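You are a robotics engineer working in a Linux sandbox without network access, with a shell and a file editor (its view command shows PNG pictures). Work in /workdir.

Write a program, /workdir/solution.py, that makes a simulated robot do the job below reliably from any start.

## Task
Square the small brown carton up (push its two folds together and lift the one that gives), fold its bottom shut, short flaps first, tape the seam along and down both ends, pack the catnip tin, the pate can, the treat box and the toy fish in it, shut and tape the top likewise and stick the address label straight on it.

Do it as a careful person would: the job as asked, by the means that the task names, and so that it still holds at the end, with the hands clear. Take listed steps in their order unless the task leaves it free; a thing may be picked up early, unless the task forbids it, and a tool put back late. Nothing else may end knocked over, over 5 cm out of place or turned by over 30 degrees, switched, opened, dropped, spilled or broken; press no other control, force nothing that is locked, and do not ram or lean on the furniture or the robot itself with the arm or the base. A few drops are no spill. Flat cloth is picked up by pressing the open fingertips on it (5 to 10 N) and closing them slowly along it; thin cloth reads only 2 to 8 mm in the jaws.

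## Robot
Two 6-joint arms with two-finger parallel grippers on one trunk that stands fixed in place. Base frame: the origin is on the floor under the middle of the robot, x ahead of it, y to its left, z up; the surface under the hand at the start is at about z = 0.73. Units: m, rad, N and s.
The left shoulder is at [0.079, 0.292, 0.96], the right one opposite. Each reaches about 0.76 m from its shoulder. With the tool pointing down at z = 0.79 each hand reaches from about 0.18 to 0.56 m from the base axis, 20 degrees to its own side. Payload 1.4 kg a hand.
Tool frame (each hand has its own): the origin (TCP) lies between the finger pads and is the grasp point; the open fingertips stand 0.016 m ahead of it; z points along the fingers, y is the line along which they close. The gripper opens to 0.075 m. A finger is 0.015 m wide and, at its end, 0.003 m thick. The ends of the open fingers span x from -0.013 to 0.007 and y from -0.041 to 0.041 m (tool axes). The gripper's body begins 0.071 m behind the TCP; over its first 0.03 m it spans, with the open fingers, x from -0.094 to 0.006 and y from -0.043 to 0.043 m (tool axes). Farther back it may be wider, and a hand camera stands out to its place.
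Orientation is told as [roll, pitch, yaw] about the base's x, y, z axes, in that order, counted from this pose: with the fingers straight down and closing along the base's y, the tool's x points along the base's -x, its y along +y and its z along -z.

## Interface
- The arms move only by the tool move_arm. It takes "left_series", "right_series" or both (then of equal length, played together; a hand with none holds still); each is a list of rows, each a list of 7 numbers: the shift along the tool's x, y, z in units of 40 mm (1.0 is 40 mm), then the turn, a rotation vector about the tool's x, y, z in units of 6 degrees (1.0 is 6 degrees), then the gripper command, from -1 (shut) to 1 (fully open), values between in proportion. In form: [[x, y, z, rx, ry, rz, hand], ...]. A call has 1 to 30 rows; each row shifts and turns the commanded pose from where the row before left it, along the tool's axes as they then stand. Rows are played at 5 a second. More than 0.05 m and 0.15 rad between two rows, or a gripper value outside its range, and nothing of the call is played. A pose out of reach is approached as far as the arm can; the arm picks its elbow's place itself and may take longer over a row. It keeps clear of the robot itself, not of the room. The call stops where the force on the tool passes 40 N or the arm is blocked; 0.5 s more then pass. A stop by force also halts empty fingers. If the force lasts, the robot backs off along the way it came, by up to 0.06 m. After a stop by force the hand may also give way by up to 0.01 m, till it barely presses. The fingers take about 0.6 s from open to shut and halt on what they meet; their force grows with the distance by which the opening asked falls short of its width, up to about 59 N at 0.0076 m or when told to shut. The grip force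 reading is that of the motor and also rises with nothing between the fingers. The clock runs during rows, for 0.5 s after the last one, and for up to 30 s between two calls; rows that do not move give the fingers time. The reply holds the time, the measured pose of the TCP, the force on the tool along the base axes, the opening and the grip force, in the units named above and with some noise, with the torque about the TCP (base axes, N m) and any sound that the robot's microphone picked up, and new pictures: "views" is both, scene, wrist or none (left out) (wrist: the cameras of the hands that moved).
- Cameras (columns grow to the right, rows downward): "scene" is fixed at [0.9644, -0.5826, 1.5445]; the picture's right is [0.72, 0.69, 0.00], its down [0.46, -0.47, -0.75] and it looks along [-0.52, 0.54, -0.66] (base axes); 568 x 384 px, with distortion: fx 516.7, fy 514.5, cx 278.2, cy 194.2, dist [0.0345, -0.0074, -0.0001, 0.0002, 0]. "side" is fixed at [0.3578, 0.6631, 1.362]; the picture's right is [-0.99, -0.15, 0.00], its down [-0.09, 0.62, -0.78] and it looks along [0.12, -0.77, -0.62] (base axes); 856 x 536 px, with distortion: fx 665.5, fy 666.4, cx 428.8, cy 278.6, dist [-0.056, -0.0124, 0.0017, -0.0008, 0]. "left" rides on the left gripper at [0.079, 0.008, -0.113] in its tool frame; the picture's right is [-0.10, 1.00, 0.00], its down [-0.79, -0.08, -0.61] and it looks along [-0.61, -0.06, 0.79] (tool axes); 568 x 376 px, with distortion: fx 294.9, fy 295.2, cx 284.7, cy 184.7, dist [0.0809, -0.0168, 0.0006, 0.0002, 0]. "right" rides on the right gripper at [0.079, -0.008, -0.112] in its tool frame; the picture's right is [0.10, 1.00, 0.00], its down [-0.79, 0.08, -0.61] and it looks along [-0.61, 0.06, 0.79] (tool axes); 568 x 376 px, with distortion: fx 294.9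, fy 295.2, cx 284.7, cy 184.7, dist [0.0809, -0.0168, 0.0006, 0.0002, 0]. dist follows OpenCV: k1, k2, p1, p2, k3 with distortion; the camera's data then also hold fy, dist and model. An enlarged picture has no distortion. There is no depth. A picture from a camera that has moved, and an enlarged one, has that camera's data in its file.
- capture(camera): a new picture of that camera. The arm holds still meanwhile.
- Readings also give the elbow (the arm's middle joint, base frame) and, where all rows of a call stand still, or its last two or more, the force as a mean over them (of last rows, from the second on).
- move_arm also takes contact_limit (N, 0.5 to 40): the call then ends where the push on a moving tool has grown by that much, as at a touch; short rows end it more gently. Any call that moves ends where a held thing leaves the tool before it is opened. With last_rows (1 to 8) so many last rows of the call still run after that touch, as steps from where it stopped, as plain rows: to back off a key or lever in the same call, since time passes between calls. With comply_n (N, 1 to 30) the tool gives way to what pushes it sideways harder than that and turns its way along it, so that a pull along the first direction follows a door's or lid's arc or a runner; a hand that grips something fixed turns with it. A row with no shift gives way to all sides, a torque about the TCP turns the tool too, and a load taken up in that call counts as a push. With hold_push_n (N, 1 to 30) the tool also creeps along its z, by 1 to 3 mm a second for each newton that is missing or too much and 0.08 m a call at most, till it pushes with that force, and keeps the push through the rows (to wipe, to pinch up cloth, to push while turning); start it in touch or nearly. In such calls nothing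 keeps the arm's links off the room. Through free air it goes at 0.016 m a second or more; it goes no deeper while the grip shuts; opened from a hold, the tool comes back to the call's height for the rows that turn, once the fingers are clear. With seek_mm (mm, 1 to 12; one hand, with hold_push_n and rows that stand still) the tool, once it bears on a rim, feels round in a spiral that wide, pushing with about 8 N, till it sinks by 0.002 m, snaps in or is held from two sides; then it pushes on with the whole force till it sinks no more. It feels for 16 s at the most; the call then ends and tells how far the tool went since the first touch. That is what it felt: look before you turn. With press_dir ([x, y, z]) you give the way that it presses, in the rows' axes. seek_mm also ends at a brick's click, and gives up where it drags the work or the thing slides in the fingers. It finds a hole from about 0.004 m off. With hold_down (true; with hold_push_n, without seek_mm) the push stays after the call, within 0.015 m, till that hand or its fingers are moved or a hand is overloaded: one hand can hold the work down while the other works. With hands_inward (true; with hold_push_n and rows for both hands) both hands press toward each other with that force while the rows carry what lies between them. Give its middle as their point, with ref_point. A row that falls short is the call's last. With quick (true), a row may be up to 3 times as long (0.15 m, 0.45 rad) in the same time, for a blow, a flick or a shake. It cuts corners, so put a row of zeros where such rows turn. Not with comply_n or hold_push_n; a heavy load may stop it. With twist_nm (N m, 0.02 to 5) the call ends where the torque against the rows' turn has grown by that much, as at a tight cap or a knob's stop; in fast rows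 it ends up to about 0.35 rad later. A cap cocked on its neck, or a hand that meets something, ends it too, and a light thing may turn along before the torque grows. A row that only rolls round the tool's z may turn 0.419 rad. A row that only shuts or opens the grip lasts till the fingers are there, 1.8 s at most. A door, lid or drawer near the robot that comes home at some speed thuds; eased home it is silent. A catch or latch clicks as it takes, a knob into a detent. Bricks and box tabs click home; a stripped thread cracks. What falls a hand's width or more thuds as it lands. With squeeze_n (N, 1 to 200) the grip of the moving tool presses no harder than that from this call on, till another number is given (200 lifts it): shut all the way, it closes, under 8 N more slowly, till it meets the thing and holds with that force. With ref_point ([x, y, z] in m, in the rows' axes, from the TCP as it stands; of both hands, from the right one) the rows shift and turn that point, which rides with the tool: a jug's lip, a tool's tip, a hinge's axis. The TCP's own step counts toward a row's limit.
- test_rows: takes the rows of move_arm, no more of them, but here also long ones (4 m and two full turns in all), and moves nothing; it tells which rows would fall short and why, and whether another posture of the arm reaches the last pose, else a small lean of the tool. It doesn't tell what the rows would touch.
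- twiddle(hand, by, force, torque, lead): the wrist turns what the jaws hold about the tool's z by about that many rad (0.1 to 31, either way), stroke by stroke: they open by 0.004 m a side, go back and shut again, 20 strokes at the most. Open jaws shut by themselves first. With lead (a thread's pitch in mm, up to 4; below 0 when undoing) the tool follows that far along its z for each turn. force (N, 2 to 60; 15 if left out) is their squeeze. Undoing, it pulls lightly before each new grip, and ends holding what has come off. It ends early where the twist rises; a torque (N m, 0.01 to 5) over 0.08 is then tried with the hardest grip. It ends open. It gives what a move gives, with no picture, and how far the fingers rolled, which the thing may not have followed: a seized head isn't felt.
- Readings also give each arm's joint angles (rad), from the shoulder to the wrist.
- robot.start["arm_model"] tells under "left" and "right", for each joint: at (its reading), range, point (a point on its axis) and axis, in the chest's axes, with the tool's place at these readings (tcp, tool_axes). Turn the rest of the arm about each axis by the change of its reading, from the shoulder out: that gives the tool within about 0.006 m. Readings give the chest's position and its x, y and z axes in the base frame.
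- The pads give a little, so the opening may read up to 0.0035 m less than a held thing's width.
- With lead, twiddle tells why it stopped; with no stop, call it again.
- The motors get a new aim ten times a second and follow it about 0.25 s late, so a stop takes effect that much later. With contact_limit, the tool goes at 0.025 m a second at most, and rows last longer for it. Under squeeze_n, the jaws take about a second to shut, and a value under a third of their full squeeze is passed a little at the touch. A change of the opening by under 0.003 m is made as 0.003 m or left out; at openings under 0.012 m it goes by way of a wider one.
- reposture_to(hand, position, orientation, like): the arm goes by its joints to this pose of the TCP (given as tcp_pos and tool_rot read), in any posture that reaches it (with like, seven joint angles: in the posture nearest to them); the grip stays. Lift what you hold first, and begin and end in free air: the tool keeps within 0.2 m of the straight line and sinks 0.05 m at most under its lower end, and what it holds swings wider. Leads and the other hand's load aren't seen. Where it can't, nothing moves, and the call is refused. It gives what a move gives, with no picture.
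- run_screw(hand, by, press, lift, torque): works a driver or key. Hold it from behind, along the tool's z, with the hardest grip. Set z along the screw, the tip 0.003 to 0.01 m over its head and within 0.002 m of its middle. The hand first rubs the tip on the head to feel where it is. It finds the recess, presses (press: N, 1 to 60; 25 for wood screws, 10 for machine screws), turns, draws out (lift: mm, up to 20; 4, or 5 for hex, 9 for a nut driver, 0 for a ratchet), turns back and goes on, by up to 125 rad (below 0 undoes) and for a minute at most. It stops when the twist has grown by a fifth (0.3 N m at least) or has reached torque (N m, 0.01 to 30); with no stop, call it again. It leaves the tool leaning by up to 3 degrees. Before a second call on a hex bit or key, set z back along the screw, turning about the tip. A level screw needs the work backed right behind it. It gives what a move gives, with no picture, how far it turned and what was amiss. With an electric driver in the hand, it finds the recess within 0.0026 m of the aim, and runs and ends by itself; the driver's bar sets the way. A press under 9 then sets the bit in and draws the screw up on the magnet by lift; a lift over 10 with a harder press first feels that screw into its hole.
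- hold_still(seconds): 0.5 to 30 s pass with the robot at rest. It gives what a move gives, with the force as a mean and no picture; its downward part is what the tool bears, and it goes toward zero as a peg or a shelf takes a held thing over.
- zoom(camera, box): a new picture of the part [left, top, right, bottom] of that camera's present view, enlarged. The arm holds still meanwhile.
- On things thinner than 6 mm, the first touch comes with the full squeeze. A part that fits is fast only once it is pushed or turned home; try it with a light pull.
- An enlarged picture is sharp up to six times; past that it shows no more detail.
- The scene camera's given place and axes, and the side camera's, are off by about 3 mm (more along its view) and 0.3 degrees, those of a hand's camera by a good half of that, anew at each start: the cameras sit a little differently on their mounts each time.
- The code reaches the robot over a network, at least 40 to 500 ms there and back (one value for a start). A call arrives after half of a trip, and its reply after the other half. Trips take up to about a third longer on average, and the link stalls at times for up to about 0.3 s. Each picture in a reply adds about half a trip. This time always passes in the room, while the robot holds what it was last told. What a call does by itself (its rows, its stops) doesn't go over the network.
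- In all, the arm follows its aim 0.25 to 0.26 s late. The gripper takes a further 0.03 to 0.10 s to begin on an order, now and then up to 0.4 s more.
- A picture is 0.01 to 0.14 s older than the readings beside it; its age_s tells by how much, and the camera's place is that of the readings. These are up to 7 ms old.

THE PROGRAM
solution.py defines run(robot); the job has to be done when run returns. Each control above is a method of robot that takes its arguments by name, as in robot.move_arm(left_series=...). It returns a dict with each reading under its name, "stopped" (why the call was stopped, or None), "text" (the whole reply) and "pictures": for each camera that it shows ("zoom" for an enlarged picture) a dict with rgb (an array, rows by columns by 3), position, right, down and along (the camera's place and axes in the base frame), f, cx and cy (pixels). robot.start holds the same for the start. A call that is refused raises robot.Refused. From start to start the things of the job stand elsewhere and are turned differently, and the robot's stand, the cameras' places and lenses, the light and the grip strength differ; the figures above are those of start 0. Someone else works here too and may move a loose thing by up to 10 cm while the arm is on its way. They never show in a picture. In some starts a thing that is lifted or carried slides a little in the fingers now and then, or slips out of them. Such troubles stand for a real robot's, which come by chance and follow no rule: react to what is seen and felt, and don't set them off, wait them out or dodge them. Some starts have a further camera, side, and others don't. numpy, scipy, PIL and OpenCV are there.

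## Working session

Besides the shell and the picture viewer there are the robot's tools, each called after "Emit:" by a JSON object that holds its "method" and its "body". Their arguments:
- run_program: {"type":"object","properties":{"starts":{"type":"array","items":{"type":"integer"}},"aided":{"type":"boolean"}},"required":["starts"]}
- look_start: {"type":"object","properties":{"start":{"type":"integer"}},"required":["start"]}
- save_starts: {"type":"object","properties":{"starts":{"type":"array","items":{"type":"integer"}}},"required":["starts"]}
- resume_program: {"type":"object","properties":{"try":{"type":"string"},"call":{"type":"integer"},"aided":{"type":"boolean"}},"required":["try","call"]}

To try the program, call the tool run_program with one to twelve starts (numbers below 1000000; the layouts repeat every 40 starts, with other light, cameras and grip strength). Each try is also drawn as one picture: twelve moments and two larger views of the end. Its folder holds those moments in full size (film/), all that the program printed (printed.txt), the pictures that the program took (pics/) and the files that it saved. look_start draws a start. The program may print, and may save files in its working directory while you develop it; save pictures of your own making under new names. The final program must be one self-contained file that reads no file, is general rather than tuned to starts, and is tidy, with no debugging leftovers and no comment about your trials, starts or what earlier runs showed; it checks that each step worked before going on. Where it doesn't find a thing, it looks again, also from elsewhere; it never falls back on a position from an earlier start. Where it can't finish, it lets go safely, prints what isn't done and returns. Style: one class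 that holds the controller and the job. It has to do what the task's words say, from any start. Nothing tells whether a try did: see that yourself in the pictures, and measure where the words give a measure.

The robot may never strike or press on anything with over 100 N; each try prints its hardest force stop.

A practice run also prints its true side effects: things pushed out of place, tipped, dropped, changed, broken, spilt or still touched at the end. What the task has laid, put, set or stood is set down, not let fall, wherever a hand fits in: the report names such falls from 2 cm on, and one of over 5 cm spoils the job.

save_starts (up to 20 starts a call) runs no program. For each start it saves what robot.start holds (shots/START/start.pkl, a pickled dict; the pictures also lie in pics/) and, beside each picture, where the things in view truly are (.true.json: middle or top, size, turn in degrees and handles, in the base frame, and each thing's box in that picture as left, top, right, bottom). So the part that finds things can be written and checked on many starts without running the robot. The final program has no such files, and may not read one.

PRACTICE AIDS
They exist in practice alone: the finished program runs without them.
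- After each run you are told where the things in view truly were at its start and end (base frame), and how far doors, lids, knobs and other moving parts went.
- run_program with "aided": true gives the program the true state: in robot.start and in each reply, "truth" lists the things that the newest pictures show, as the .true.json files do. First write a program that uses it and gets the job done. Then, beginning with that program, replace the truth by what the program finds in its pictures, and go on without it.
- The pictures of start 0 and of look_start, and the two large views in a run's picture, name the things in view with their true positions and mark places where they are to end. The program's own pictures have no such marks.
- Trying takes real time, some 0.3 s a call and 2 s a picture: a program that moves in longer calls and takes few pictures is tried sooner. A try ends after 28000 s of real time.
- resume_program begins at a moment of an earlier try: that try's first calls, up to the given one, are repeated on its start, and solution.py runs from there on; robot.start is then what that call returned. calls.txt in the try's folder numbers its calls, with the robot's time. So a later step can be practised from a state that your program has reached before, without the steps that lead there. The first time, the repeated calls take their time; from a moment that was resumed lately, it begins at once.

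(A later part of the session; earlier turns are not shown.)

```bash
cd /workdir && cat src/75_carton.py
```

```text
    # ------------------------------------------------------------ places for the carton

    def spots(self, near):
        spots = itertools.product(np.arange(max(0.28, self.front + 0.07), 0.55, 0.02), np.arange(-0.14, 0.29, 0.02))
        return sorted(spots, key=lambda spot: np.linalg.norm(np.subtract(spot, near)))

    def room_gauge(self, begin, shear):
        """A function that rates the room round the carton at the end of a way from `begin`; -1 if the way is not free."""
        edges = np.pad(probes(carton_looks(np.eye(4), shear, self.flaps), 0.03)[0], ((0, 0), (0, 1)))
        others = self.boxes("table", CARTON, *filter(self.is_packed, SIZE))

        def gap(K):
            return ball_gaps(placed(K, edges), others).min()

        needed = min(gap(begin), 0.012) - 0.002
        return lambda *way: gap(way[-1]) / EASY_GAP if all(gap(K) > needed for K in way[::-1]) else -1

    def next_stop(self, target, room, detours=True):
        """The end of the first straight leg of a free way that takes the carton to `target`, if there is one."""
        def is_free(*stops):
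            return all(room(blend(A, B, part)) > -1 for part in (1, 0.5, 0.25, 0.75, 0.125, 0.375, 0.625, 0.875)
                       for A, B in zip((K, *stops), stops))

        K = self.things[CARTON]
        spots = self.spots((K + target)[:2, 3] / 2) if detours else []
        turns = [[pose((*spot, K[2, 3]), T[:3, :3]) for T in (K, target)] for spot in spots]
        ways = [[], *([T] for turn in turns for T in turn), *turns]
        return next(((way + [target])[0] for way in ways if is_free(*way, target)), None)

    def bring_carton(self, rate, near, yaws):
        """See to it that the carton is at a place that `rate` likes."""
        self.see_carton()
        flat = self.shear < HALF_OPEN
        K = self.things[CARTON] if flat else self.carton_frame(heading(yaws[0]))
        room = self.room_gauge(K, self.shear)

        def at(spot, yaw):
            return pose((*spot, K[2, 3]), rot((yaw - yaw_of(K)) * Z) @ K[:3, :3])

        def rating(K, least=-np.inf):
            return room(K) if room(K) <= least else min(room(K), rate(K, least))

        def rate_place(least, detours, spot, yaw):
            worth = rating(at(spot, yaw), max(least, 0) + 0.3 * detours) - 0.3 * detours
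            return worth if worth > max(least, 0) and self.next_stop(at(spot, yaw), room, detours) is not None else -1

        top, (_, *place) = self.best(rate_place, (False, True), self.spots(near), yaws, enough=0.7)
        self.note("pick", "place", round(top, 2), _, vec(*place[0]), round(place[1], 2), "now", round(rating(K), 2))  #dev
        require(max(top, rating(K)) > 0, "there is no place for the carton where the arms can work on it")

        def is_there():
            self.see_carton()
            K = self.things[CARTON]
            distance, angle = apart(K, at(*place))
            return angle < 0.3 and K[0, 3] > self.front + 0.05 and (rating(K) > min(top, 0.8) / 2 or distance + angle / 5 < 0.012)

        def carry():
            stop = self.next_stop(at(*place), self.room_gauge(self.things[CARTON], self.shear))
            require(stop is not None, "the carton's way is blocked")
            (self.drag_flat if flat else self.shift_carton if K[2, 2] > 0.5 else self.slide_carton)(stop)

        self.achieve(is_there, carry, tries=9)

    # ------------------------------------------------------------ squaring the carton up

    def squaring_plan(self, K, least=-np.inf):
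        """How easily the folds of the carton at K are pushed together, and how far each hand is skewed for it."""
        boxes, ease, skews = self.boxes(CARTON), 1, {}
        self.opening = dict(FOLD_OPENING)
        for hand in HANDS:
            def rate(least, skew):
                T = fold_pose(K, self.shear, hand, self.shear, skew)
                last = fold_pose(K, self.shear, hand, 1.83, skew)
                return self.ease(hand, [shifted(T, -0.015 * SIGN[hand] * K[:3, 0]), last, shifted(last, 0.02 * Z)], boxes, least=least)

            if ease > least:
                rating, (skews[hand],) = self.best(rate, SIGN[hand] * vec(0, 0.35, 0.6, -0.3), enough=0.6)
                ease = min(ease, rating)
        return ease, skews

    def squaring_ease(self, K, least):
        """A place counts half if the carton cannot be tipped up there afterwards."""
        ease = min((K[0, 3] - 0.18 * abs(K[0, 0]) - self.front - 0.04) / EASY_GAP, self.squaring_plan(K, least)[0])
        half = ease / 2
        for slid in (0, 0.04):
            if ease > max(least, half):
                squared = level(*K[:2, 3], MAT, yaw_of(K)) @ pose(slid * X) @ stance_pose(ON_LONG_WALL, 1.4, self.flaps)
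                ease = np.clip(1.5 * self.tipping_plan(squared, 1.4, max(least, half) / 1.5)[0], half, ease)
        return ease

    def drag_flat(self, target):
        """Press on the flat carton and slide it as far toward `target` as the room and one hold allow."""
        K, boxes = self.things[CARTON], self.boxes(CARTON)
        centre, turn = K[:3, 3], wrap(yaw_of(target) - yaw_of(K))
        self.opening = {h: 0.05 for h in HANDS}
        room = self.room_gauge(K, self.shear)

        def moved(by, angle, part=1):
            return pose(centre + part * by, rot(part * angle * Z)) @ pose(-centre)

        def hold(hand, spot, motion):
            outward = unit((spot - (0.06, 0.3 * SIGN[hand], 0)) * (1, 1, 0))
            poses = [tool(np.r_[spot[:2], MAT + 0.01], tilt * outward - Z, np.cross(Z, outward)) for tilt in (0, 0.25, 0.5)]
            ease, (T,) = self.best(lambda least, T: self.ease(hand, [T, motion @ T], boxes, least=least), poses, enough=0.3)
            on_table = min(spot[0], apply(motion, spot)[0]) > self.front + 0.01
            return {hand: T} if ease > 0.15 and on_table else {}

        def holds(by, angle):
            if room(*(moved(by, angle, part) @ K for part in np.arange(1, 9) / 8)) == -1:
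                return {}
            for skew in (0, -0.4, 0.4):
                arm = heading(SQUARE + skew - angle / 2)
                arm *= 0.13 if abs(arm @ K[:3, 2]) < 0.7 else 0.105
                both = {**hold(LEFT, centre + arm, moved(by, angle)), **hold(RIGHT, centre - arm, moved(by, angle))}
                if len(both) == 2 and min(gap_between(*(self.balls(h, self.posture(h, moved(by, angle, part) @ T)) for h, T in both.items()))
                                          for part in (0, 1)) > 0.005:
                    return both
            return {} if angle else hold(LEFT, centre, moved(by, 0)) or hold(RIGHT, centre, moved(by, 0))

        whole = (target - K)[:3, 3]
        steps = [(part * whole, part * turn) for part in vec(1, 0.6, 0.3) * 0.8 / max(0.8, abs(turn))]
        for by, angle in steps + [(np.r_[spot - centre[:2], 0], 0) for spot in self.spots((0.36, 0))]:
            poses = holds(by, angle)
            if poses:
                break
        self.note("pick", "drag", list(poses), centre, by, np.degrees([turn, angle]))  #dev
        require(poses, "the flat carton cannot be slid into place")
        for hand, T in poses.items():
            self.reach(hand, shifted(T, (0.025 + WIDTH * np.sin(self.shear)) * Z))
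        self.move(0.04, **poses)
        motion = moved(by, angle)
        self.push = {h: (2 * unit((motion @ T - T)[:3, 3] - 1e-6 * Z) - 5 * Z, TIP * Z) for h, T in poses.items()}
        self.move(0.06, **{h: [moved(by, angle, part) @ T for part in (0, 0.25, 0.5, 0.75, 1)] for h, T in poses.items()})
        self.remember(CARTON, motion @ K)

    def push_folds(self):
        """Push the two folds together, lift the one that gives, and take it well past square as card springs back."""
        if self.shear < HALF_OPEN:
            self.bring_carton(self.squaring_ease, *SQUARING_PLACE)
        K, first = self.things[CARTON] @ pose(0.007 * X), self.shear
        skews, inward = self.squaring_plan(K)[1], {h: SIGN[h] * K[:3, 0] for h in HANDS}

        def at(shear, back=0.0, up=0.0):
            return {h: shifted(fold_pose(K, first, h, shear, skews[h]), up * Z - back * inward[h]) for h in HANDS}

        def press(force, shear, down=0.0):
            slope = np.arctan2(WIDTH * np.sin(shear), LENGTH + WIDTH * np.cos(shear))
            force = min(force, 6) if first > 0.1 else force
            self.push = {LEFT: (force * np.cos(slope) * inward[LEFT] - (1.5 * (shear < 0.6) + force / 8) * Z, TIP * Z),
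                         RIGHT: (force * (np.cos(slope) * inward[RIGHT] - np.sin(slope) * Z) - down * Z, TIP * Z)}

        def check(limit):
            require(max(np.linalg.norm(self.lag(h)) for h in HANDS) < limit, "a fold has slipped off the fingertips")

        def landing(back, up):
            return {LEFT: at(first, back, max(up, 0.001))[LEFT], RIGHT: at(first, 0, up)[RIGHT]}

        for hand, T in landing(0.018, 0.04).items():
            self.reach(hand, T)
        self.move(**landing(0.018, 0.008))
        self.settle(*HANDS)
        press(0, first, 1.5)
        low = -0.001 - 0.006 * (first > 0.1)
        self.move(0.03, **landing(0.016, low))
        self.push[LEFT] = 2 * inward[LEFT] - Z, TIP * Z
        self.move(0.02, **landing(0, low))
        for force in np.unique(np.minimum((4, 7, 12, 18), np.interp(first, *FOLD_FORCE))):
            press(force, first, 1.5 * (force < 7))
            self.stay(*HANDS, rows=2)
            if force == 7:
                self.move(0.03, right=at(first, 0, 0.015)[RIGHT])
            check(0.025 + 0.02 * (first > 0.1))
        self.shear = 1.4
        self.remember(CARTON, pose(np.r_[K[:2, 3], MAT + WIDTH / 2 + BOARD], K[:3, :3]))
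        for shear, force in zip(*FOLD_FORCE):
            if shear > first + 0.05:
                press(force, shear)
                lift = np.interp(shear, (0.6, 1.1), (0, 0.004)) + max(0, self.lag(LEFT) @ inward[LEFT]) / 2
                self.move(0.05, left=at(shear, up=lift)[LEFT], right=at(shear)[RIGHT])
                check(0.04)

        def lean(shear, force):
            self.push = {RIGHT: (force * unit(0.35 * inward[RIGHT] - Z), TIP * Z)}
            self.move(0.05, right=at(shear)[RIGHT])

        lean(1.83, 5)
        self.move(left=at(1.83, 0.04, 0.03)[LEFT])
        self.turn_joints(left=self.goal[LEFT] + vec(0.35, -0.4, 0, 0, 0, 0))
        lean(2.1, 4)
        lean(2.32, 4)
        self.robot.hold_still(seconds=SETTING)
        for shear, force in ((2.06, 2), (1.8, 1), (1.54, 0), (1.22, 0)):
            lean(shear, force)
        self.move(right=at(1.22, 0.03, 0.03)[RIGHT])

    def square_up(self):
        self.achieve(lambda: self.see_carton() and self.shear > 1.25, self.push_folds, tries=6)

    # ------------------------------------------------------------ turning and moving the carton

    def tipping_plan(self, K, shear, least=-np.inf, unchecked=1):
        """How easily the lying carton at K is lifted by its uppermost flap; the hand, its way, and where the carton lands.

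        The first `unchecked` poses of the carton may come close to what lies beside it.
        """
        panels, ahead, axis = carton_panels(K, shear, self.flaps), -K[:3, 2], np.cross(K[:3, 2], Z)
        wall, half = max(panels[:4], key=lambda panel: panel[0][2, 3])
        hinge = wall @ pose(half[2] * Z)
        foot = np.r_[(K[:3, 3] + np.max((box_corners(panels) - K[:3, 3]) @ ahead) * ahead)[:2], MAT]
        angles, room, boxes = np.linspace(0.12, SQUARE, 9), self.room_gauge(K, shear), self.boxes(CARTON)

        def motions(spot, sliding):
            slide = vec(*spot, MAT) - (K[2, 3] - MAT) * ahead - foot
            return [pose(foot + part * slide + 0.012 * np.sin(np.pi * part) * Z, rot(angle * axis)) @ pose(-foot)
                    for angle, part in zip(angles, np.clip((angles - 0.12) / sliding, 0, 1))]

        def plan(motion, first, last, skew, flip):
            grasp = tool(vec(-0.04 * skew, 0, 0.038), skew * X - Z, flip * Y)
            way = [M @ hinge @ pose(R=rot((angle - np.clip(angle + 0.3, first, last)) * X)) @ grasp for M, angle in zip(motion, angles)]
            entry = shifted(way[0], apply(hinge, vec(-0.04 * skew, 0, 0.024)) - apply(way[0], TIP * Z))
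            return [entry @ pose(-0.07 * Z), entry] + way + [way[-1] @ pose(-0.05 * Z)]

        spots = [spot for spot in self.spots((0.41, np.clip(K[1, 3], -0.03, 0.12))) if spot[0] > self.front + 0.085]
        every = (motions(spot, sliding) for sliding in (1.1, 0.5) for spot in spots)
        free = list(itertools.islice((motion for motion in every if room(*(M @ K for M in motion[unchecked:])) > 1.2), 0, 25, 8))
        if not free:
            return (-1, None, None, None) if least > 0 or unchecked > 2 else self.tipping_plan(K, shear, least, 3)
        self.opening = {h: 0.07 for h in HANDS}
        idle = {OTHER[h]: [self.balls(h, PARKED * MIRROR[h])] for h in HANDS}
        ease, (*picks, hand) = self.best(lambda floor, *p: self.ease(p[-1], plan(*p[:-1]), boxes, idle[p[-1]], max(least, floor)),
                                         free, (0.6, 0.75), (1.35, 1.2), (0.45, -0.45, 0, 0.8, -0.8), (1, -1), HANDS, enough=0.5)
        return min(ease, 0.05 + max(room(K), 0) / 3 * (unchecked == 1)), hand, plan(*picks), picks[0][-1] @ K

    def tip_up(self):
        """Pinch the uppermost flap of the lying carton and lift it until the carton stands on its other end."""
        def tipping_ease(K, least):
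            return 1.5 * self.tipping_plan(K, self.shear, least / 1.5)[0]

        if tipping_ease(self.things[CARTON], 0) < 0.25:
            self.bring_carton(tipping_ease, SQUARING_PLACE[0], [yaw_of(self.things[CARTON])])
        K = self.things[CARTON]  #dev
        ease, hand, way, standing = self.tipping_plan(self.things[CARTON], self.shear)
        self.note("pick", "tip up", round(ease, 2), hand, ease > 0 and standing[:2, 3])  #dev
        require(ease > 0, "no arm can tip the carton up")
        self.reach(hand, shifted(way[0], -0.02 * Z))
        self.move(0.08, **{hand: way[1]})
        self.opening[hand] = 0.01
        self.move(0.05, **{hand: way[2]})
        self.pinch(hand)
        self.snap("pinch", K[:3, 3] + .05 * Z, .6, ("scene",))  #dev
        self.remember(CARTON, standing)
        self.move(0.08, **{hand: way[3:-3]})
        self.snap("mid", K[:3, 3] + .05 * Z, .6, ("scene",))  #dev
        self.move(0.04, **{hand: way[-3:-1]})
        self.snap("up", K[:3, 3] + .05 * Z, .6, ("scene",)); self.err("up", hand)  #dev
        self.grip(**{hand: 0.03})
        self.move(**{hand: way[-1]})

    def pinch(self, *hands):
        self.grip(FLAP_SQUEEZE, **{h: 0.0 for h in hands})
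        require(min(map(self.jaws, hands)) > 0.0012, "the flap is not between the fingers")

    def clamp(self, ways):
        """Come down beside the carton and press on it from both sides, by the first three poses of each hand's way."""
        self.opening = dict.fromkeys(HANDS, FULL_OPENING)
        for hand, way in ways.items():
            self.reach(hand, way[0])
        self.move(0.08, **{h: way[1] for h, way in ways.items()})
< truncated lines 270-304 >
...radius = (height - 0.025) * Z - (LENGTH - 0.018) * ahead
        upright = np.arctan2(-radius @ ahead, radius[2])
        stages = [(0, 0, 0.045, 0.015), (0, 0, 0, 0.01), *((upright * part, 0.6 * part, 0, 0) for part in np.arange(6) / 5),
                  (upright, 0.7, 0.008, 0), (upright, 1, 0.008, 0),
                  *((angle, 1, 0, 0) for angle in np.linspace(upright + 0.1, SQUARE, 5)),
                  (SQUARE, 1, 0, 0.012), (SQUARE, 1, 0.045, 0.015)]

        def motion(spot, angle, part, up):
            slide = vec(*spot, MAT) - height / 2 * ahead - foot
            return pose(foot + part * slide + up * Z, rot(angle * across)) @ pose(-foot)

        def plan(hand, spot, tilt, swing, lean):
            corner = foot + radius + SIGN[hand] * (WIDTH / 2 + BOARD) * across
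            return [pad_on(hand, apply(motion(spot, angle, part, up), corner + SIGN[hand] * out * across), across, tilt,
                           lean - swing * min(1, angle / upright), FULL_OPENING) for angle, part, up, out in stages]

        def rate(least, spot):
            ease = room(*(motion(spot, *stage[:3]) @ K for stage in stages[1:-1])) / 2
            self.opening = {h: FULL_OPENING for h in HANDS}
            for hand in HANDS if ease > least else ():
                rating, styles[hand, spot] = self.best(
                    lambda floor, *p: self.ease(hand, plan(hand, spot, *p), boxes, least=max(least, floor)),
                    (0.75, 0.85), (0.6, 0.3, 0), (0.5, 0.7, 0.2, 0.9), enough=0.5)
                ease = min(ease, rating)
            return ease if ease <= least else min(ease, self.tipping_plan(motion(spot, SQUARE, 1, 0) @ K, SQUARE, least)[0])

        room, boxes, styles = self.room_gauge(K, self.shear), self.boxes(CARTON), {}
        ease, (spot,) = self.best(rate, [s for s in self.spots((0.45, 0.03)) if s[0] > self.front + 0.09], enough=0.4)
        self.note("pick", "roll over", round(ease, 2), vec(*spot), [styles.get((h, spot)) for h in HANDS])  #dev
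        require(ease > 0, "there is no room to turn the carton over")
        ways = {h: plan(h, spot, *styles[h, spot]) for h in HANDS}
        self.clamp(ways)
        self.move(0.06, **{h: way[3:8] for h, way in ways.items()})
        self.snap("hang", K[:3, 3] + .05 * Z, .7, ("scene",)); self.err("hang", *HANDS)  #dev
        require((self.lag(LEFT) - self.lag(RIGHT)) @ across < 0.02, "the carton has slipped from the hands")
        self.remember(CARTON, motion(spot, SQUARE, 1, 0) @ K)
        self.move(0.06, **{h: way[8:-2] for h, way in ways.items()})
        self.push.clear()
        self.move(0.06, **{h: way[-2:] for h, way in ways.items()})

    def stand_up(self):
        """Bring the end that is to be worked on to the top."""
        self.achieve(lambda: self.see_carton() and self.things[CARTON][2, 2] > 0.5,
                     lambda: self.roll_over() if self.things[CARTON][2, 2] < -0.5 else self.tip_up(), tries=6)

    def turn_over(self):
        self.shear, self.flaps = np.pi - self.shear, self.flaps[::-1, [2, 1, 0, 3]]
        self.remember(CARTON, self.things[CARTON] @ pose(R=rot(np.pi * X)))
        self.stand_up()

    def carton_frame(self, toward):
        """The carton's pose, with its length counted in the direction nearer to `toward`."""
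        if self.things[CARTON][:3, 0] @ toward < 0:
            self.flaps = np.roll(self.flaps, 2, axis=1)
            self.remember(CARTON, self.things[CARTON] @ level(0, 0, 0, np.pi))
        return self.things[CARTON]

    def shift_carton(self, target):
        """Lift the open carton by a long flap and take it as far toward `target` as one grip allows."""
        K = self.things[CARTON]
        packed = list(filter(self.is_packed, SIZE))

        def plan(part, skew, hand, index, flip):
            grasp = inverse(K) @ self.solids[CARTON][index][0] @ tool(0.005 * Z, skew * X - Z, flip * Y)
            way = [blend(K, target, step) @ grasp for step in np.linspace(0, part, 5)]
            return [way[0] @ pose(-0.05 * Z), way[0], *(shifted(T, 0.006 * Z) for T in way), way[-1], way[-1] @ pose(-0.05 * Z)]

        self.opening = {h: 0.036 for h in HANDS}
        boxes = self.boxes(CARTON)
        ease, picks = self.best(lambda least, *p: self.ease(p[2], plan(*p), boxes, least=least),
                                (1, 0.6, 0.3), (0, 0.3, -0.3, 0.6, -0.6, 1, -1), HANDS, (4, 6), (1, -1), enough=0.3)
        self.note("pick", "shift", round(ease, 2), picks)  #dev
        require(ease > 0, "no arm can move the carton")
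        hand, way, motion = picks[2], plan(*picks), blend(K, target, picks[0]) @ inverse(K)
        self.reach(hand, way[0])
        self.move(**{hand: way[1]})
        self.pinch(hand)
        for name in [CARTON] + packed:
            self.remember(name, motion @ self.things[name])
        self.move(0.06, **{hand: way[2:-1]})
        self.grip(**{hand: 0.036})
        self.move(**{hand: way[-1]})

    # ------------------------------------------------------------ folding the flaps

    def hinges(self, K, pair):
        """The way from the right hand's flap of a pair to the left hand's, and the middle of each one's hinge."""
        across = K[:3, 1 - pair] * np.sign(K[1, 1 - pair])
        half, height = ((WIDTH, LONG_HINGE), (LENGTH, SHORT_HINGE))[pair]
        return across, {h: K[:3, 3] + SIGN[h] * (half + BOARD) / 2 * across + height * Z for h in HANDS}

    def flap_of(self, K, hand, pair):
        across, walls = SIGN[hand] * self.hinges(K, pair)[0], carton_panels(K, self.shear, self.flaps)
        return max((pair, pair + 2), key=lambda index: walls[index][0][:3, 3] @ across)

    def straddling_plan(self, K, hand, pair, angles, least=-np.inf):
        """How easily a hand straddles its flap of a pair and takes it through these angles, and its poses from above on."""
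        index, boxes = self.flap_of(K, hand, pair), self.boxes(CARTON, *SIZE)
        flaps = [carton_panels(K, self.shear, np.full((2, 4), angle))[4 + index][0] for angle in (self.flaps[0, index], *angles)]

        def plan(flip, skew):
            way = [flap @ tool(0.005 * Z, flip * SIGN[hand] * skew * X - Z, flip * SIGN[hand] * Y) for flap in flaps]
            return [way[0] @ pose(-0.055 * Z)] + way

        self.opening[hand] = 0.06
        ease, picks = self.best(lambda floor, *p: self.ease(hand, plan(*p), boxes, least=max(least, floor)),
                                (1,), (0.15, 0.35, -0.1, 0.6, -0.35, 0.85, -0.6), enough=0.6)
        return ease, plan(*picks)

    def straddle_flap(self, hand, pair, angles=()):
        ease, (above, *way) = self.straddling_plan(self.things[CARTON], hand, pair, angles)
        self.note("pick", "straddle", hand, round(ease, 2))  #dev
        require(ease > 0, f"the {hand} arm cannot reach its flap")
        self.reach(hand, above)
        self.move(0.08, **{hand: way[:2]})
        return way[1:]

    def spread_pair(self, pair):
        """Bend two opposite flaps outward and hold them till their creases have set."""
        ways = {h: self.straddle_flap(h, pair, SPREADING) for h in HANDS}
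        self.pinch(*HANDS)
        self.flaps[0, pair::2] = -0.55
        self.move(0.06, **{h: way[1:] for h, way in ways.items()})
        self.robot.hold_still(seconds=SETTING)
        self.snap("spread", self.things[CARTON][:3, 3] + .05 * Z, .6, ("scene",)); self.err("spread", *HANDS)  #dev
        self.move(0.08, **{h: way[2:0:-1] for h, way in ways.items()})
        self.grip(left=0.036, right=0.036)
        self.move(**{h: way[1] @ pose(-0.055 * Z) for h, way in ways.items()})
        self.remember(CARTON, self.things[CARTON])

    def fold_pair(self, pair):
        """Fold two opposite flaps in, each with the outer finger of open jaws, and hold them till their creases have set.

        The carton is held by the second flap while the first is folded, and then by the first. If it is still
        askew, both short flaps go in at once, which squares it.
        """
        across, hinge = self.hinges(self.things[CARTON], pair)
        angle = {h: self.flaps[0, self.flap_of(self.things[CARTON], h, pair)] for h in HANDS}
        end, narrow, weight, tilts = ((SQUARE, 0.02, 6, (0.75, 0.85, 0.95)), (1.7, 0.05, 4, (0.35, 0.45)))[pair]

        def normal(hand, a):
            return SIGN[hand] * across * np.cos(a) + Z * np.sin(a)

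        def at(hand, a, tilt, lean, gap=0.002):
            point = hinge[hand] + 0.046 * normal(hand, a + SQUARE) + gap * normal(hand, a)
            return pad_on(hand, point, across, np.interp(a, (-0.6, 0, 0.5, 1.3), (0.7, 0.35, 0.35, tilt)), lean, self.opening[hand])

        def above(hand, a, *style):
            return shifted(at(hand, a, *style, 0.015), 0.04 * normal(hand, min(a, 0) + SQUARE))

        def pad(hand):
            return vec(-0.002, SIGN[hand] * self.opening[hand] / 2, TIP)

        def astride(hand, _, lean):
            return [pad_on(hand, hinge[hand] + out * normal(hand, 0) + up * Z, across, 0.45, lean, 0.045)
                    for out, up in ((0.018, 0.05), (0.008, 0.004), (0.004, -0.018))]

        def fold(*hands, holder=None):
            self.move(0.08, **{h: at(h, angle[h], *style[h], 0.006) for h in hands})
            for step in range(18):
                aim = {h: min(angle[h] + 0.35, min(map(angle.get, hands)) + 0.56, end) for h in hands}
                for hand in hands:
                    self.opening[hand] = np.interp(angle[hand], (0.9, 1.25), (0.06, narrow))
                    self.push[hand] = -min(3.5 + step, 7 if angle[hand] > 0.7 else 12) * normal(hand, angle[hand] + 0.15), pad(hand)
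                poses = {h: at(h, aim[h], *style[h]) if h in hands else self.aim(h) for h in HANDS}
                if holder:
                    lag, force = self.lag(holder), self.push[OTHER[holder]][0]
                    self.push[holder] = -force @ across * across - weight * Z * (holder == first), TIP * Z
                self.move(0.05, **poses)
                for hand in HANDS:
                    hinge[hand] += (lag - self.lag(holder)) @ across * across if holder else 0
                for hand in hands:
                    arm = apply(self.here(hand), pad(hand)) - hinge[hand]
                    angle[hand] = np.arctan2(-arm @ normal(hand, 0), arm[2]) + 0.035
                log.append("/".join("%.0f" % np.degrees(angle[h]) for h in hands))  #dev
                if min(aim.values()) == end and min(map(angle.get, hands)) > end - 0.23:
                    self.note("fold", *log); log.clear()  #dev
                    return
            self.note("fold", *log)  #dev
            raise RuntimeError("a flap does not give")

        def plan(hand, *style):
            return [above(hand, angle[hand], *style), at(hand, end, *style, 0.012)] + astride(hand, *style)[2:] * (hand == first)

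        log = []  #dev
        second, first = sorted(HANDS, key=angle.get)
        self.opening = {h: narrow for h in HANDS}
        style = {h: self.pick(h, lambda *p: plan(h, *p), tilts, (0.15, 0.25, 0.35, 0, 0.55, 0.7),
                              but=(CARTON,), also=self.solids[CARTON][4:8:2] * (pair == SHORT), enough=0.6) for h in HANDS}
        self.opening = {h: 0.06 for h in HANDS}
        self.reach(first, above(first, angle[first], *style[first]))
        together = angle[second] > 0.3 or pair == SHORT and abs(self.shear - SQUARE) > 0.09
        if together:
            self.reach(second, above(second, angle[second], *style[second]))
            fold(*HANDS)
        else:
            self.straddle_flap(second, pair)
            self.pinch(second)
            fold(first, holder=second)
            self.push, self.opening[first] = {first: (-Z, TIP * Z)}, 0.045
            self.move(0.06, **{first: astride(first, *style[first])[1:]})
            self.snap("fold1", self.things[CARTON][:3, 3] + .05 * Z, .6, ("scene",)); self.err("astride", first)  #dev
            self.grip(**{second: 0.06})
            fold(second, holder=first)
        self.robot.hold_still(seconds=SETTING)
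        self.snap("fold2", self.things[CARTON][:3, 3] + .05 * Z, .6, ("scene",))  #dev
        self.push.clear()
        held = {} if together else {first: astride(first, *style[first])}
        self.move(0.06, **{h: held[h][2] if h in held else at(h, 1.15, *style[h]) for h in HANDS})
        self.opening = {h: 0.045 for h in HANDS}
        self.move(0.06, **{h: held[h][1::-1] if h in held else [at(h, 0.7, *style[h]), above(h, 0.4, *style[h])] for h in HANDS})
        self.shear, self.flaps[0, pair::2] = SQUARE, SPRING_BACK * (end - 0.1)
        self.remember(CARTON, self.things[CARTON])

    def crease_pose(self, K, hand, opening, up, lean=0.3, tilt=0.1):
        across, hinge = self.hinges(K, SHORT)
        return pad_on(hand, hinge[hand] + 0.0028 * SIGN[hand] * across + up * Z, across, tilt, lean, opening)

    def crease(self):
        """Squeeze each short flap against its wall, so that it stays down while the long flaps are folded over it."""
        K, depth = self.things[CARTON], 0.022
        self.opening = {h: 0.05 for h in HANDS}
        style = {h: self.pick(h, lambda *p: [self.crease_pose(K, h, 0.04, up, *p) for up in (0.05, -depth)],
                              (0.3, 0.4, 0.2), (0.1, 0.2, 0.3), but=(CARTON,), enough=0.5) for h in HANDS}

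        def at(opening, up):
            return {h: self.crease_pose(K, h, opening, up, *style[h]) for h in HANDS}

        for hand, T in at(0.04, 0.05).items():
            self.reach(hand, T)
        self.settle(*HANDS, tries=2)
        self.push = {h: (-4 * Z, TIP * Z) for h in HANDS}
        self.move(0.05, **at(0.042, -depth))
        self.flaps[0, SHORT::2] = 1.64
        for opening in (0.036, 0.025, 0.0133):
            self.opening = {h: opening for h in HANDS}
            self.send({h: [self.solve(h, T)] * 2 for h, T in at(opening, -depth).items()}, squeeze_n=30)
        self.robot.hold_still(seconds=SETTING)
        self.snap("crease", K[:3, 3], .5, ("scene",)); self.err("crease", *HANDS)  #dev
        self.push.clear()
        self.opening = {h: 0.045 for h in HANDS}
        self.move(0.06, **at(0.035, -depth / 2))
        self.move(0.08, **at(0.035, 0.03))
        self.remember(CARTON, K)

    def creasing_ease(self, K, least):
        boxes = self.boxes(CARTON, *SIZE)
        return min(self.ease(h, [self.crease_pose(K, h, 0.04, up) for up in (0.05, -0.022)], boxes, least=least) for h in HANDS)

    def fold_short_flaps(self):
        def fold():
            self.bring_carton(self.creasing_ease, *CREASING_PLACE)
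            return self.fold_pair(SHORT) if self.flaps[0, SHORT::2].min() < 0.75 else self.crease()

        self.achieve(lambda: self.see_carton() and self.flaps[0, SHORT::2].min() > 1.5, fold, tries=6)

    def fold_long_flaps(self):
        def fold():
            self.bring_carton(self.taping_ease, *TAPING_PLACE)
            self.fold_pair(LONG)

        self.achieve(lambda: self.see_carton() and self.flaps[0, LONG::2].min() > 0.7, fold)
```

```bash
cd /workdir && cat w/m4.py; python3 w/m4.py 067 | head -60 | cut -c1-260
```

```text
import sys,glob,re
K=int(sys.argv[2]) if len(sys.argv)>2 else 10; K0=int(sys.argv[3]) if len(sys.argv)>3 else 0
for f in sorted(glob.glob('runs/%s_start*/notes.txt'%sys.argv[1])):
    cur=[]; hd=''
    def fl():
        if cur: print(f.split('start')[1][:-10].rjust(3),hd,' '.join(cur[K0:K])); cur.clear()
    for l in open(f):
        m=re.search(r'roll (-?\d+) \[\s*(\S+)\.\s+(\S+)\.\s+(\S+)\.\] (.*)',l)
        if m: cur.append('%s,%s,%s%s'%(m[2],m[3],m[4],{'None':'','rip':'r'}.get(m[5],'<'+m[5]+'>')))
        elif 'see grip' in l: fl(); hd=' '.join(l.split()[-2:])
        elif 'grip true' in l: hd+=' t'+re.sub(r'\s+','',l.split('true')[1].split('seen')[0]).replace('.',',')
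        elif 'TROUBLE' in l and cur: cur.append('TROUBLE'); fl()
        elif ' cut ' in l: cur.append(l.split('] ')[1].strip())
    fl()
111 0.51 2.5 -116,2,-55r -115,-4,-42r -116,-3,-28 -117,-0,-19r -110,-5,-0r -108,-3,8 -96,2,15 -89,7,6 -83,5,7 -71,1,7r
111 0.46 3.7 -120,2,-55r -119,-3,-40r -119,-1,-28 -120,0,-18r -115,-5,-4 -107,-2,5r -94,4,10 -83,3,10 -74,2,11r -62,2,11r
 12 0.49 0.6 -121,5,-60 -119,-4,-42r -120,-3,-28 -121,-3,-17r -110,-6,3 -107,-1,8 -97,1,18 -89,8,7 -81,3,8r -70,1,8
 12 0.49 0.0 -121,-2,-51r -122,-0,-37 -122,1,-27 -122,1,-18r -118,-4,-3 -110,-3,7 -98,3,14 -89,8,7 -82,3,8r -69,1,8
 14 0.52 0.0 -123,2,-55r -122,1,-47 -121,-1,-33r -122,-1,-21r -121,-2,-10 -113,-4,5 -98,-0,15 -89,7,6 -79,3,7r -68,1,7
 14 0.51 0.6 -122,-4,-47r -122,0,-36 -121,2,-26r -121,3,-17 -100,-7,5 -108,1,8r -99,4,13 -89,10,5 -80,4,5r -69,1,6
 16 0.52 0.6 -127,-1,-55r -126,-1,-38r -126,-0,-28r -126,0,-18 -115,-4,-0 -106,1,6 -96,2,16 -86,8,4 -78,3,4r -65,1,4r
 16 0.53 1.9 -125,2,-53r -124,-3,-39<snap, rip, snap, rip> TROUBLE
 16 0.51 1.2 -126,0,-54r -125,-4,-37r -125,-2,-26r -124,-1,-16 -92,-4,7 -104,3,7 -94,2,16 -86,9,6 -78,4,7r -65,2,7r
 17 0.48 0.6 -134,2,-53 -132,-2,-42 -132,-3,-29 -132,-3,-18 -131,-1,-9 -118,-5,9 -97,3,15 -87,8,5 -86,6,-0 -84,5,-0
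 17 0.51 0.6 -119,3,-55 -118,-4,-39 -118,-4,-26 -118,-2,-15 -94,-6,8 -107,0,10 -98,1,19 -90,9,5 -81,5,6 -69,2,6
 17 0.53 0.0 -120,-1,-51 -119,-0,-38 -118,0,-26 -118,0,-15 -98,-5,6 -107,1,9 -96,2,19 -89,8,5 -82,3,6 -69,1,6
 17 0.52 0.0 -122,4,-56r -121,-6,-39 -122,-5,-26r -122,-2,-16 -97,-5,6r -105,0,9 -97,3,18 -88,10,5 -79,4,6r -68,-1,6
 18 0.49 1.9 -127,4,-59r -126,-4,-44r -127,-3,-31 -127,-2,-19r -118,-4,0 -107,0,4 -96,1,13 -89,8,5 -82,4,6r -71,0,6r
 18 0.48 3.1 -123,4,-57r -122,-4,-42<snap, rip> TROUBLE
 18 0.46 1.2 -124,3,-52 -123,-2,-40r -123,-2,-29 -124,-2,-16r -97,-7,5 -107,-0,8 -96,4,13 -89,7,6 -82,2,7r -70,2,7
 19 0.51 0.6 -123,3,-55r -122,1,-46 -122,-0,-34 -122,-1,-21r -120,-3,-9 -112,-4,4 -97,1,11 -89,7,6 -80,3,6r -70,-1,6
 19 0.47 1.2 -121,3,-57r -120,-4,-39 -120,-4,-25r -121,-1,-15 -94,-8,7 -106,1,7 -96,4,12 -87,10,5 -80,4,6r -68,2,6
 19 0.46 1.2 -121,0,-50r -120,-2,-38 -120,-1,-26 -120,-0,-15r -120,0,-6 -115,-4,8 -99,2,14 -88,3,15 -77,0,15r -66,-1,15
 19 0.52 0.6 -122,-2,-49r -122,-2,-37 -122,-0,-27 -122,1,-17r -116,-4,-0 -105,0,8 -96,3,14 -87,9,7 -80,3,8r -70,1,8
  4 0.49 1.2 -133,1,-55 -132,2,-48 -131,3,-38 -131,3,-29 -130,3,-22 -129,3,-14 -121,-10,12 -117,-9,16 -116,-5,17 -113,-0,16
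  4 0.51 2.5 -126,1,-55 -126,-5,-41 -126,-5,-27 -126,-2,-16 -112,-5,3 -106,2,4 -97,5,11 -89,10,2 -87,8,0 -83,5,-1
  4 0.5 1.9 -124,-2,-51r -124,-1,-40 -124,-0,-29 -124,1,-19r -123,1,-12 -119,-3,5 -118,2,8 -90,0,15 -76,1,13r -63,1,13r
  4 0.5 2.5 -121,2,-55r -121,-2,-45r -120,-1,-31 -120,-1,-22r -120,-1,-13 -117,-5,5 -103,1,11 -88,1,12 -79,-1,12r -67,-0,12
  5 0.47 0.6 -121,3,-57r -120,-2,-45r -121,-3,-31 -121,-3,-19r -118,-4,-5 -107,-1,5 -95,1,15 -87,6,6r -78,3,7r -67,1,7
  5 0.53 0.6 -122,2,-54r -121,-3,-40r -122,-4,-27 -122,-2,-15r -99,-7,7r -105,2,8 -95,4,14 -87,8,7 -78,4,8r -66,2,8
  9 0.44 8.7 -120,6,-63 -119,-3,-48r -119,-1,-41 -120,-0,-28 -119,-0,-19r -117,-4,-3 -96,-2,12 -84,2,9 -75,-1,9 -62,-0,9r
 95 0.47 0.6 -121,1,-53r -121,0,-44r -121,-0,-32 -121,-1,-20r -112,-6,3 -105,-2,6 -94,1,18 -85,8,7 -77,3,8r -65,2,8r
 95 0.52 0.6 -120,3,-55r -120,-4,-39r -120,-3,-27 -120,-1,-17r -117,-4,-4 -113,1,4 -96,5,8 -85,6,7 -75,0,8r -63,-0,8r
```

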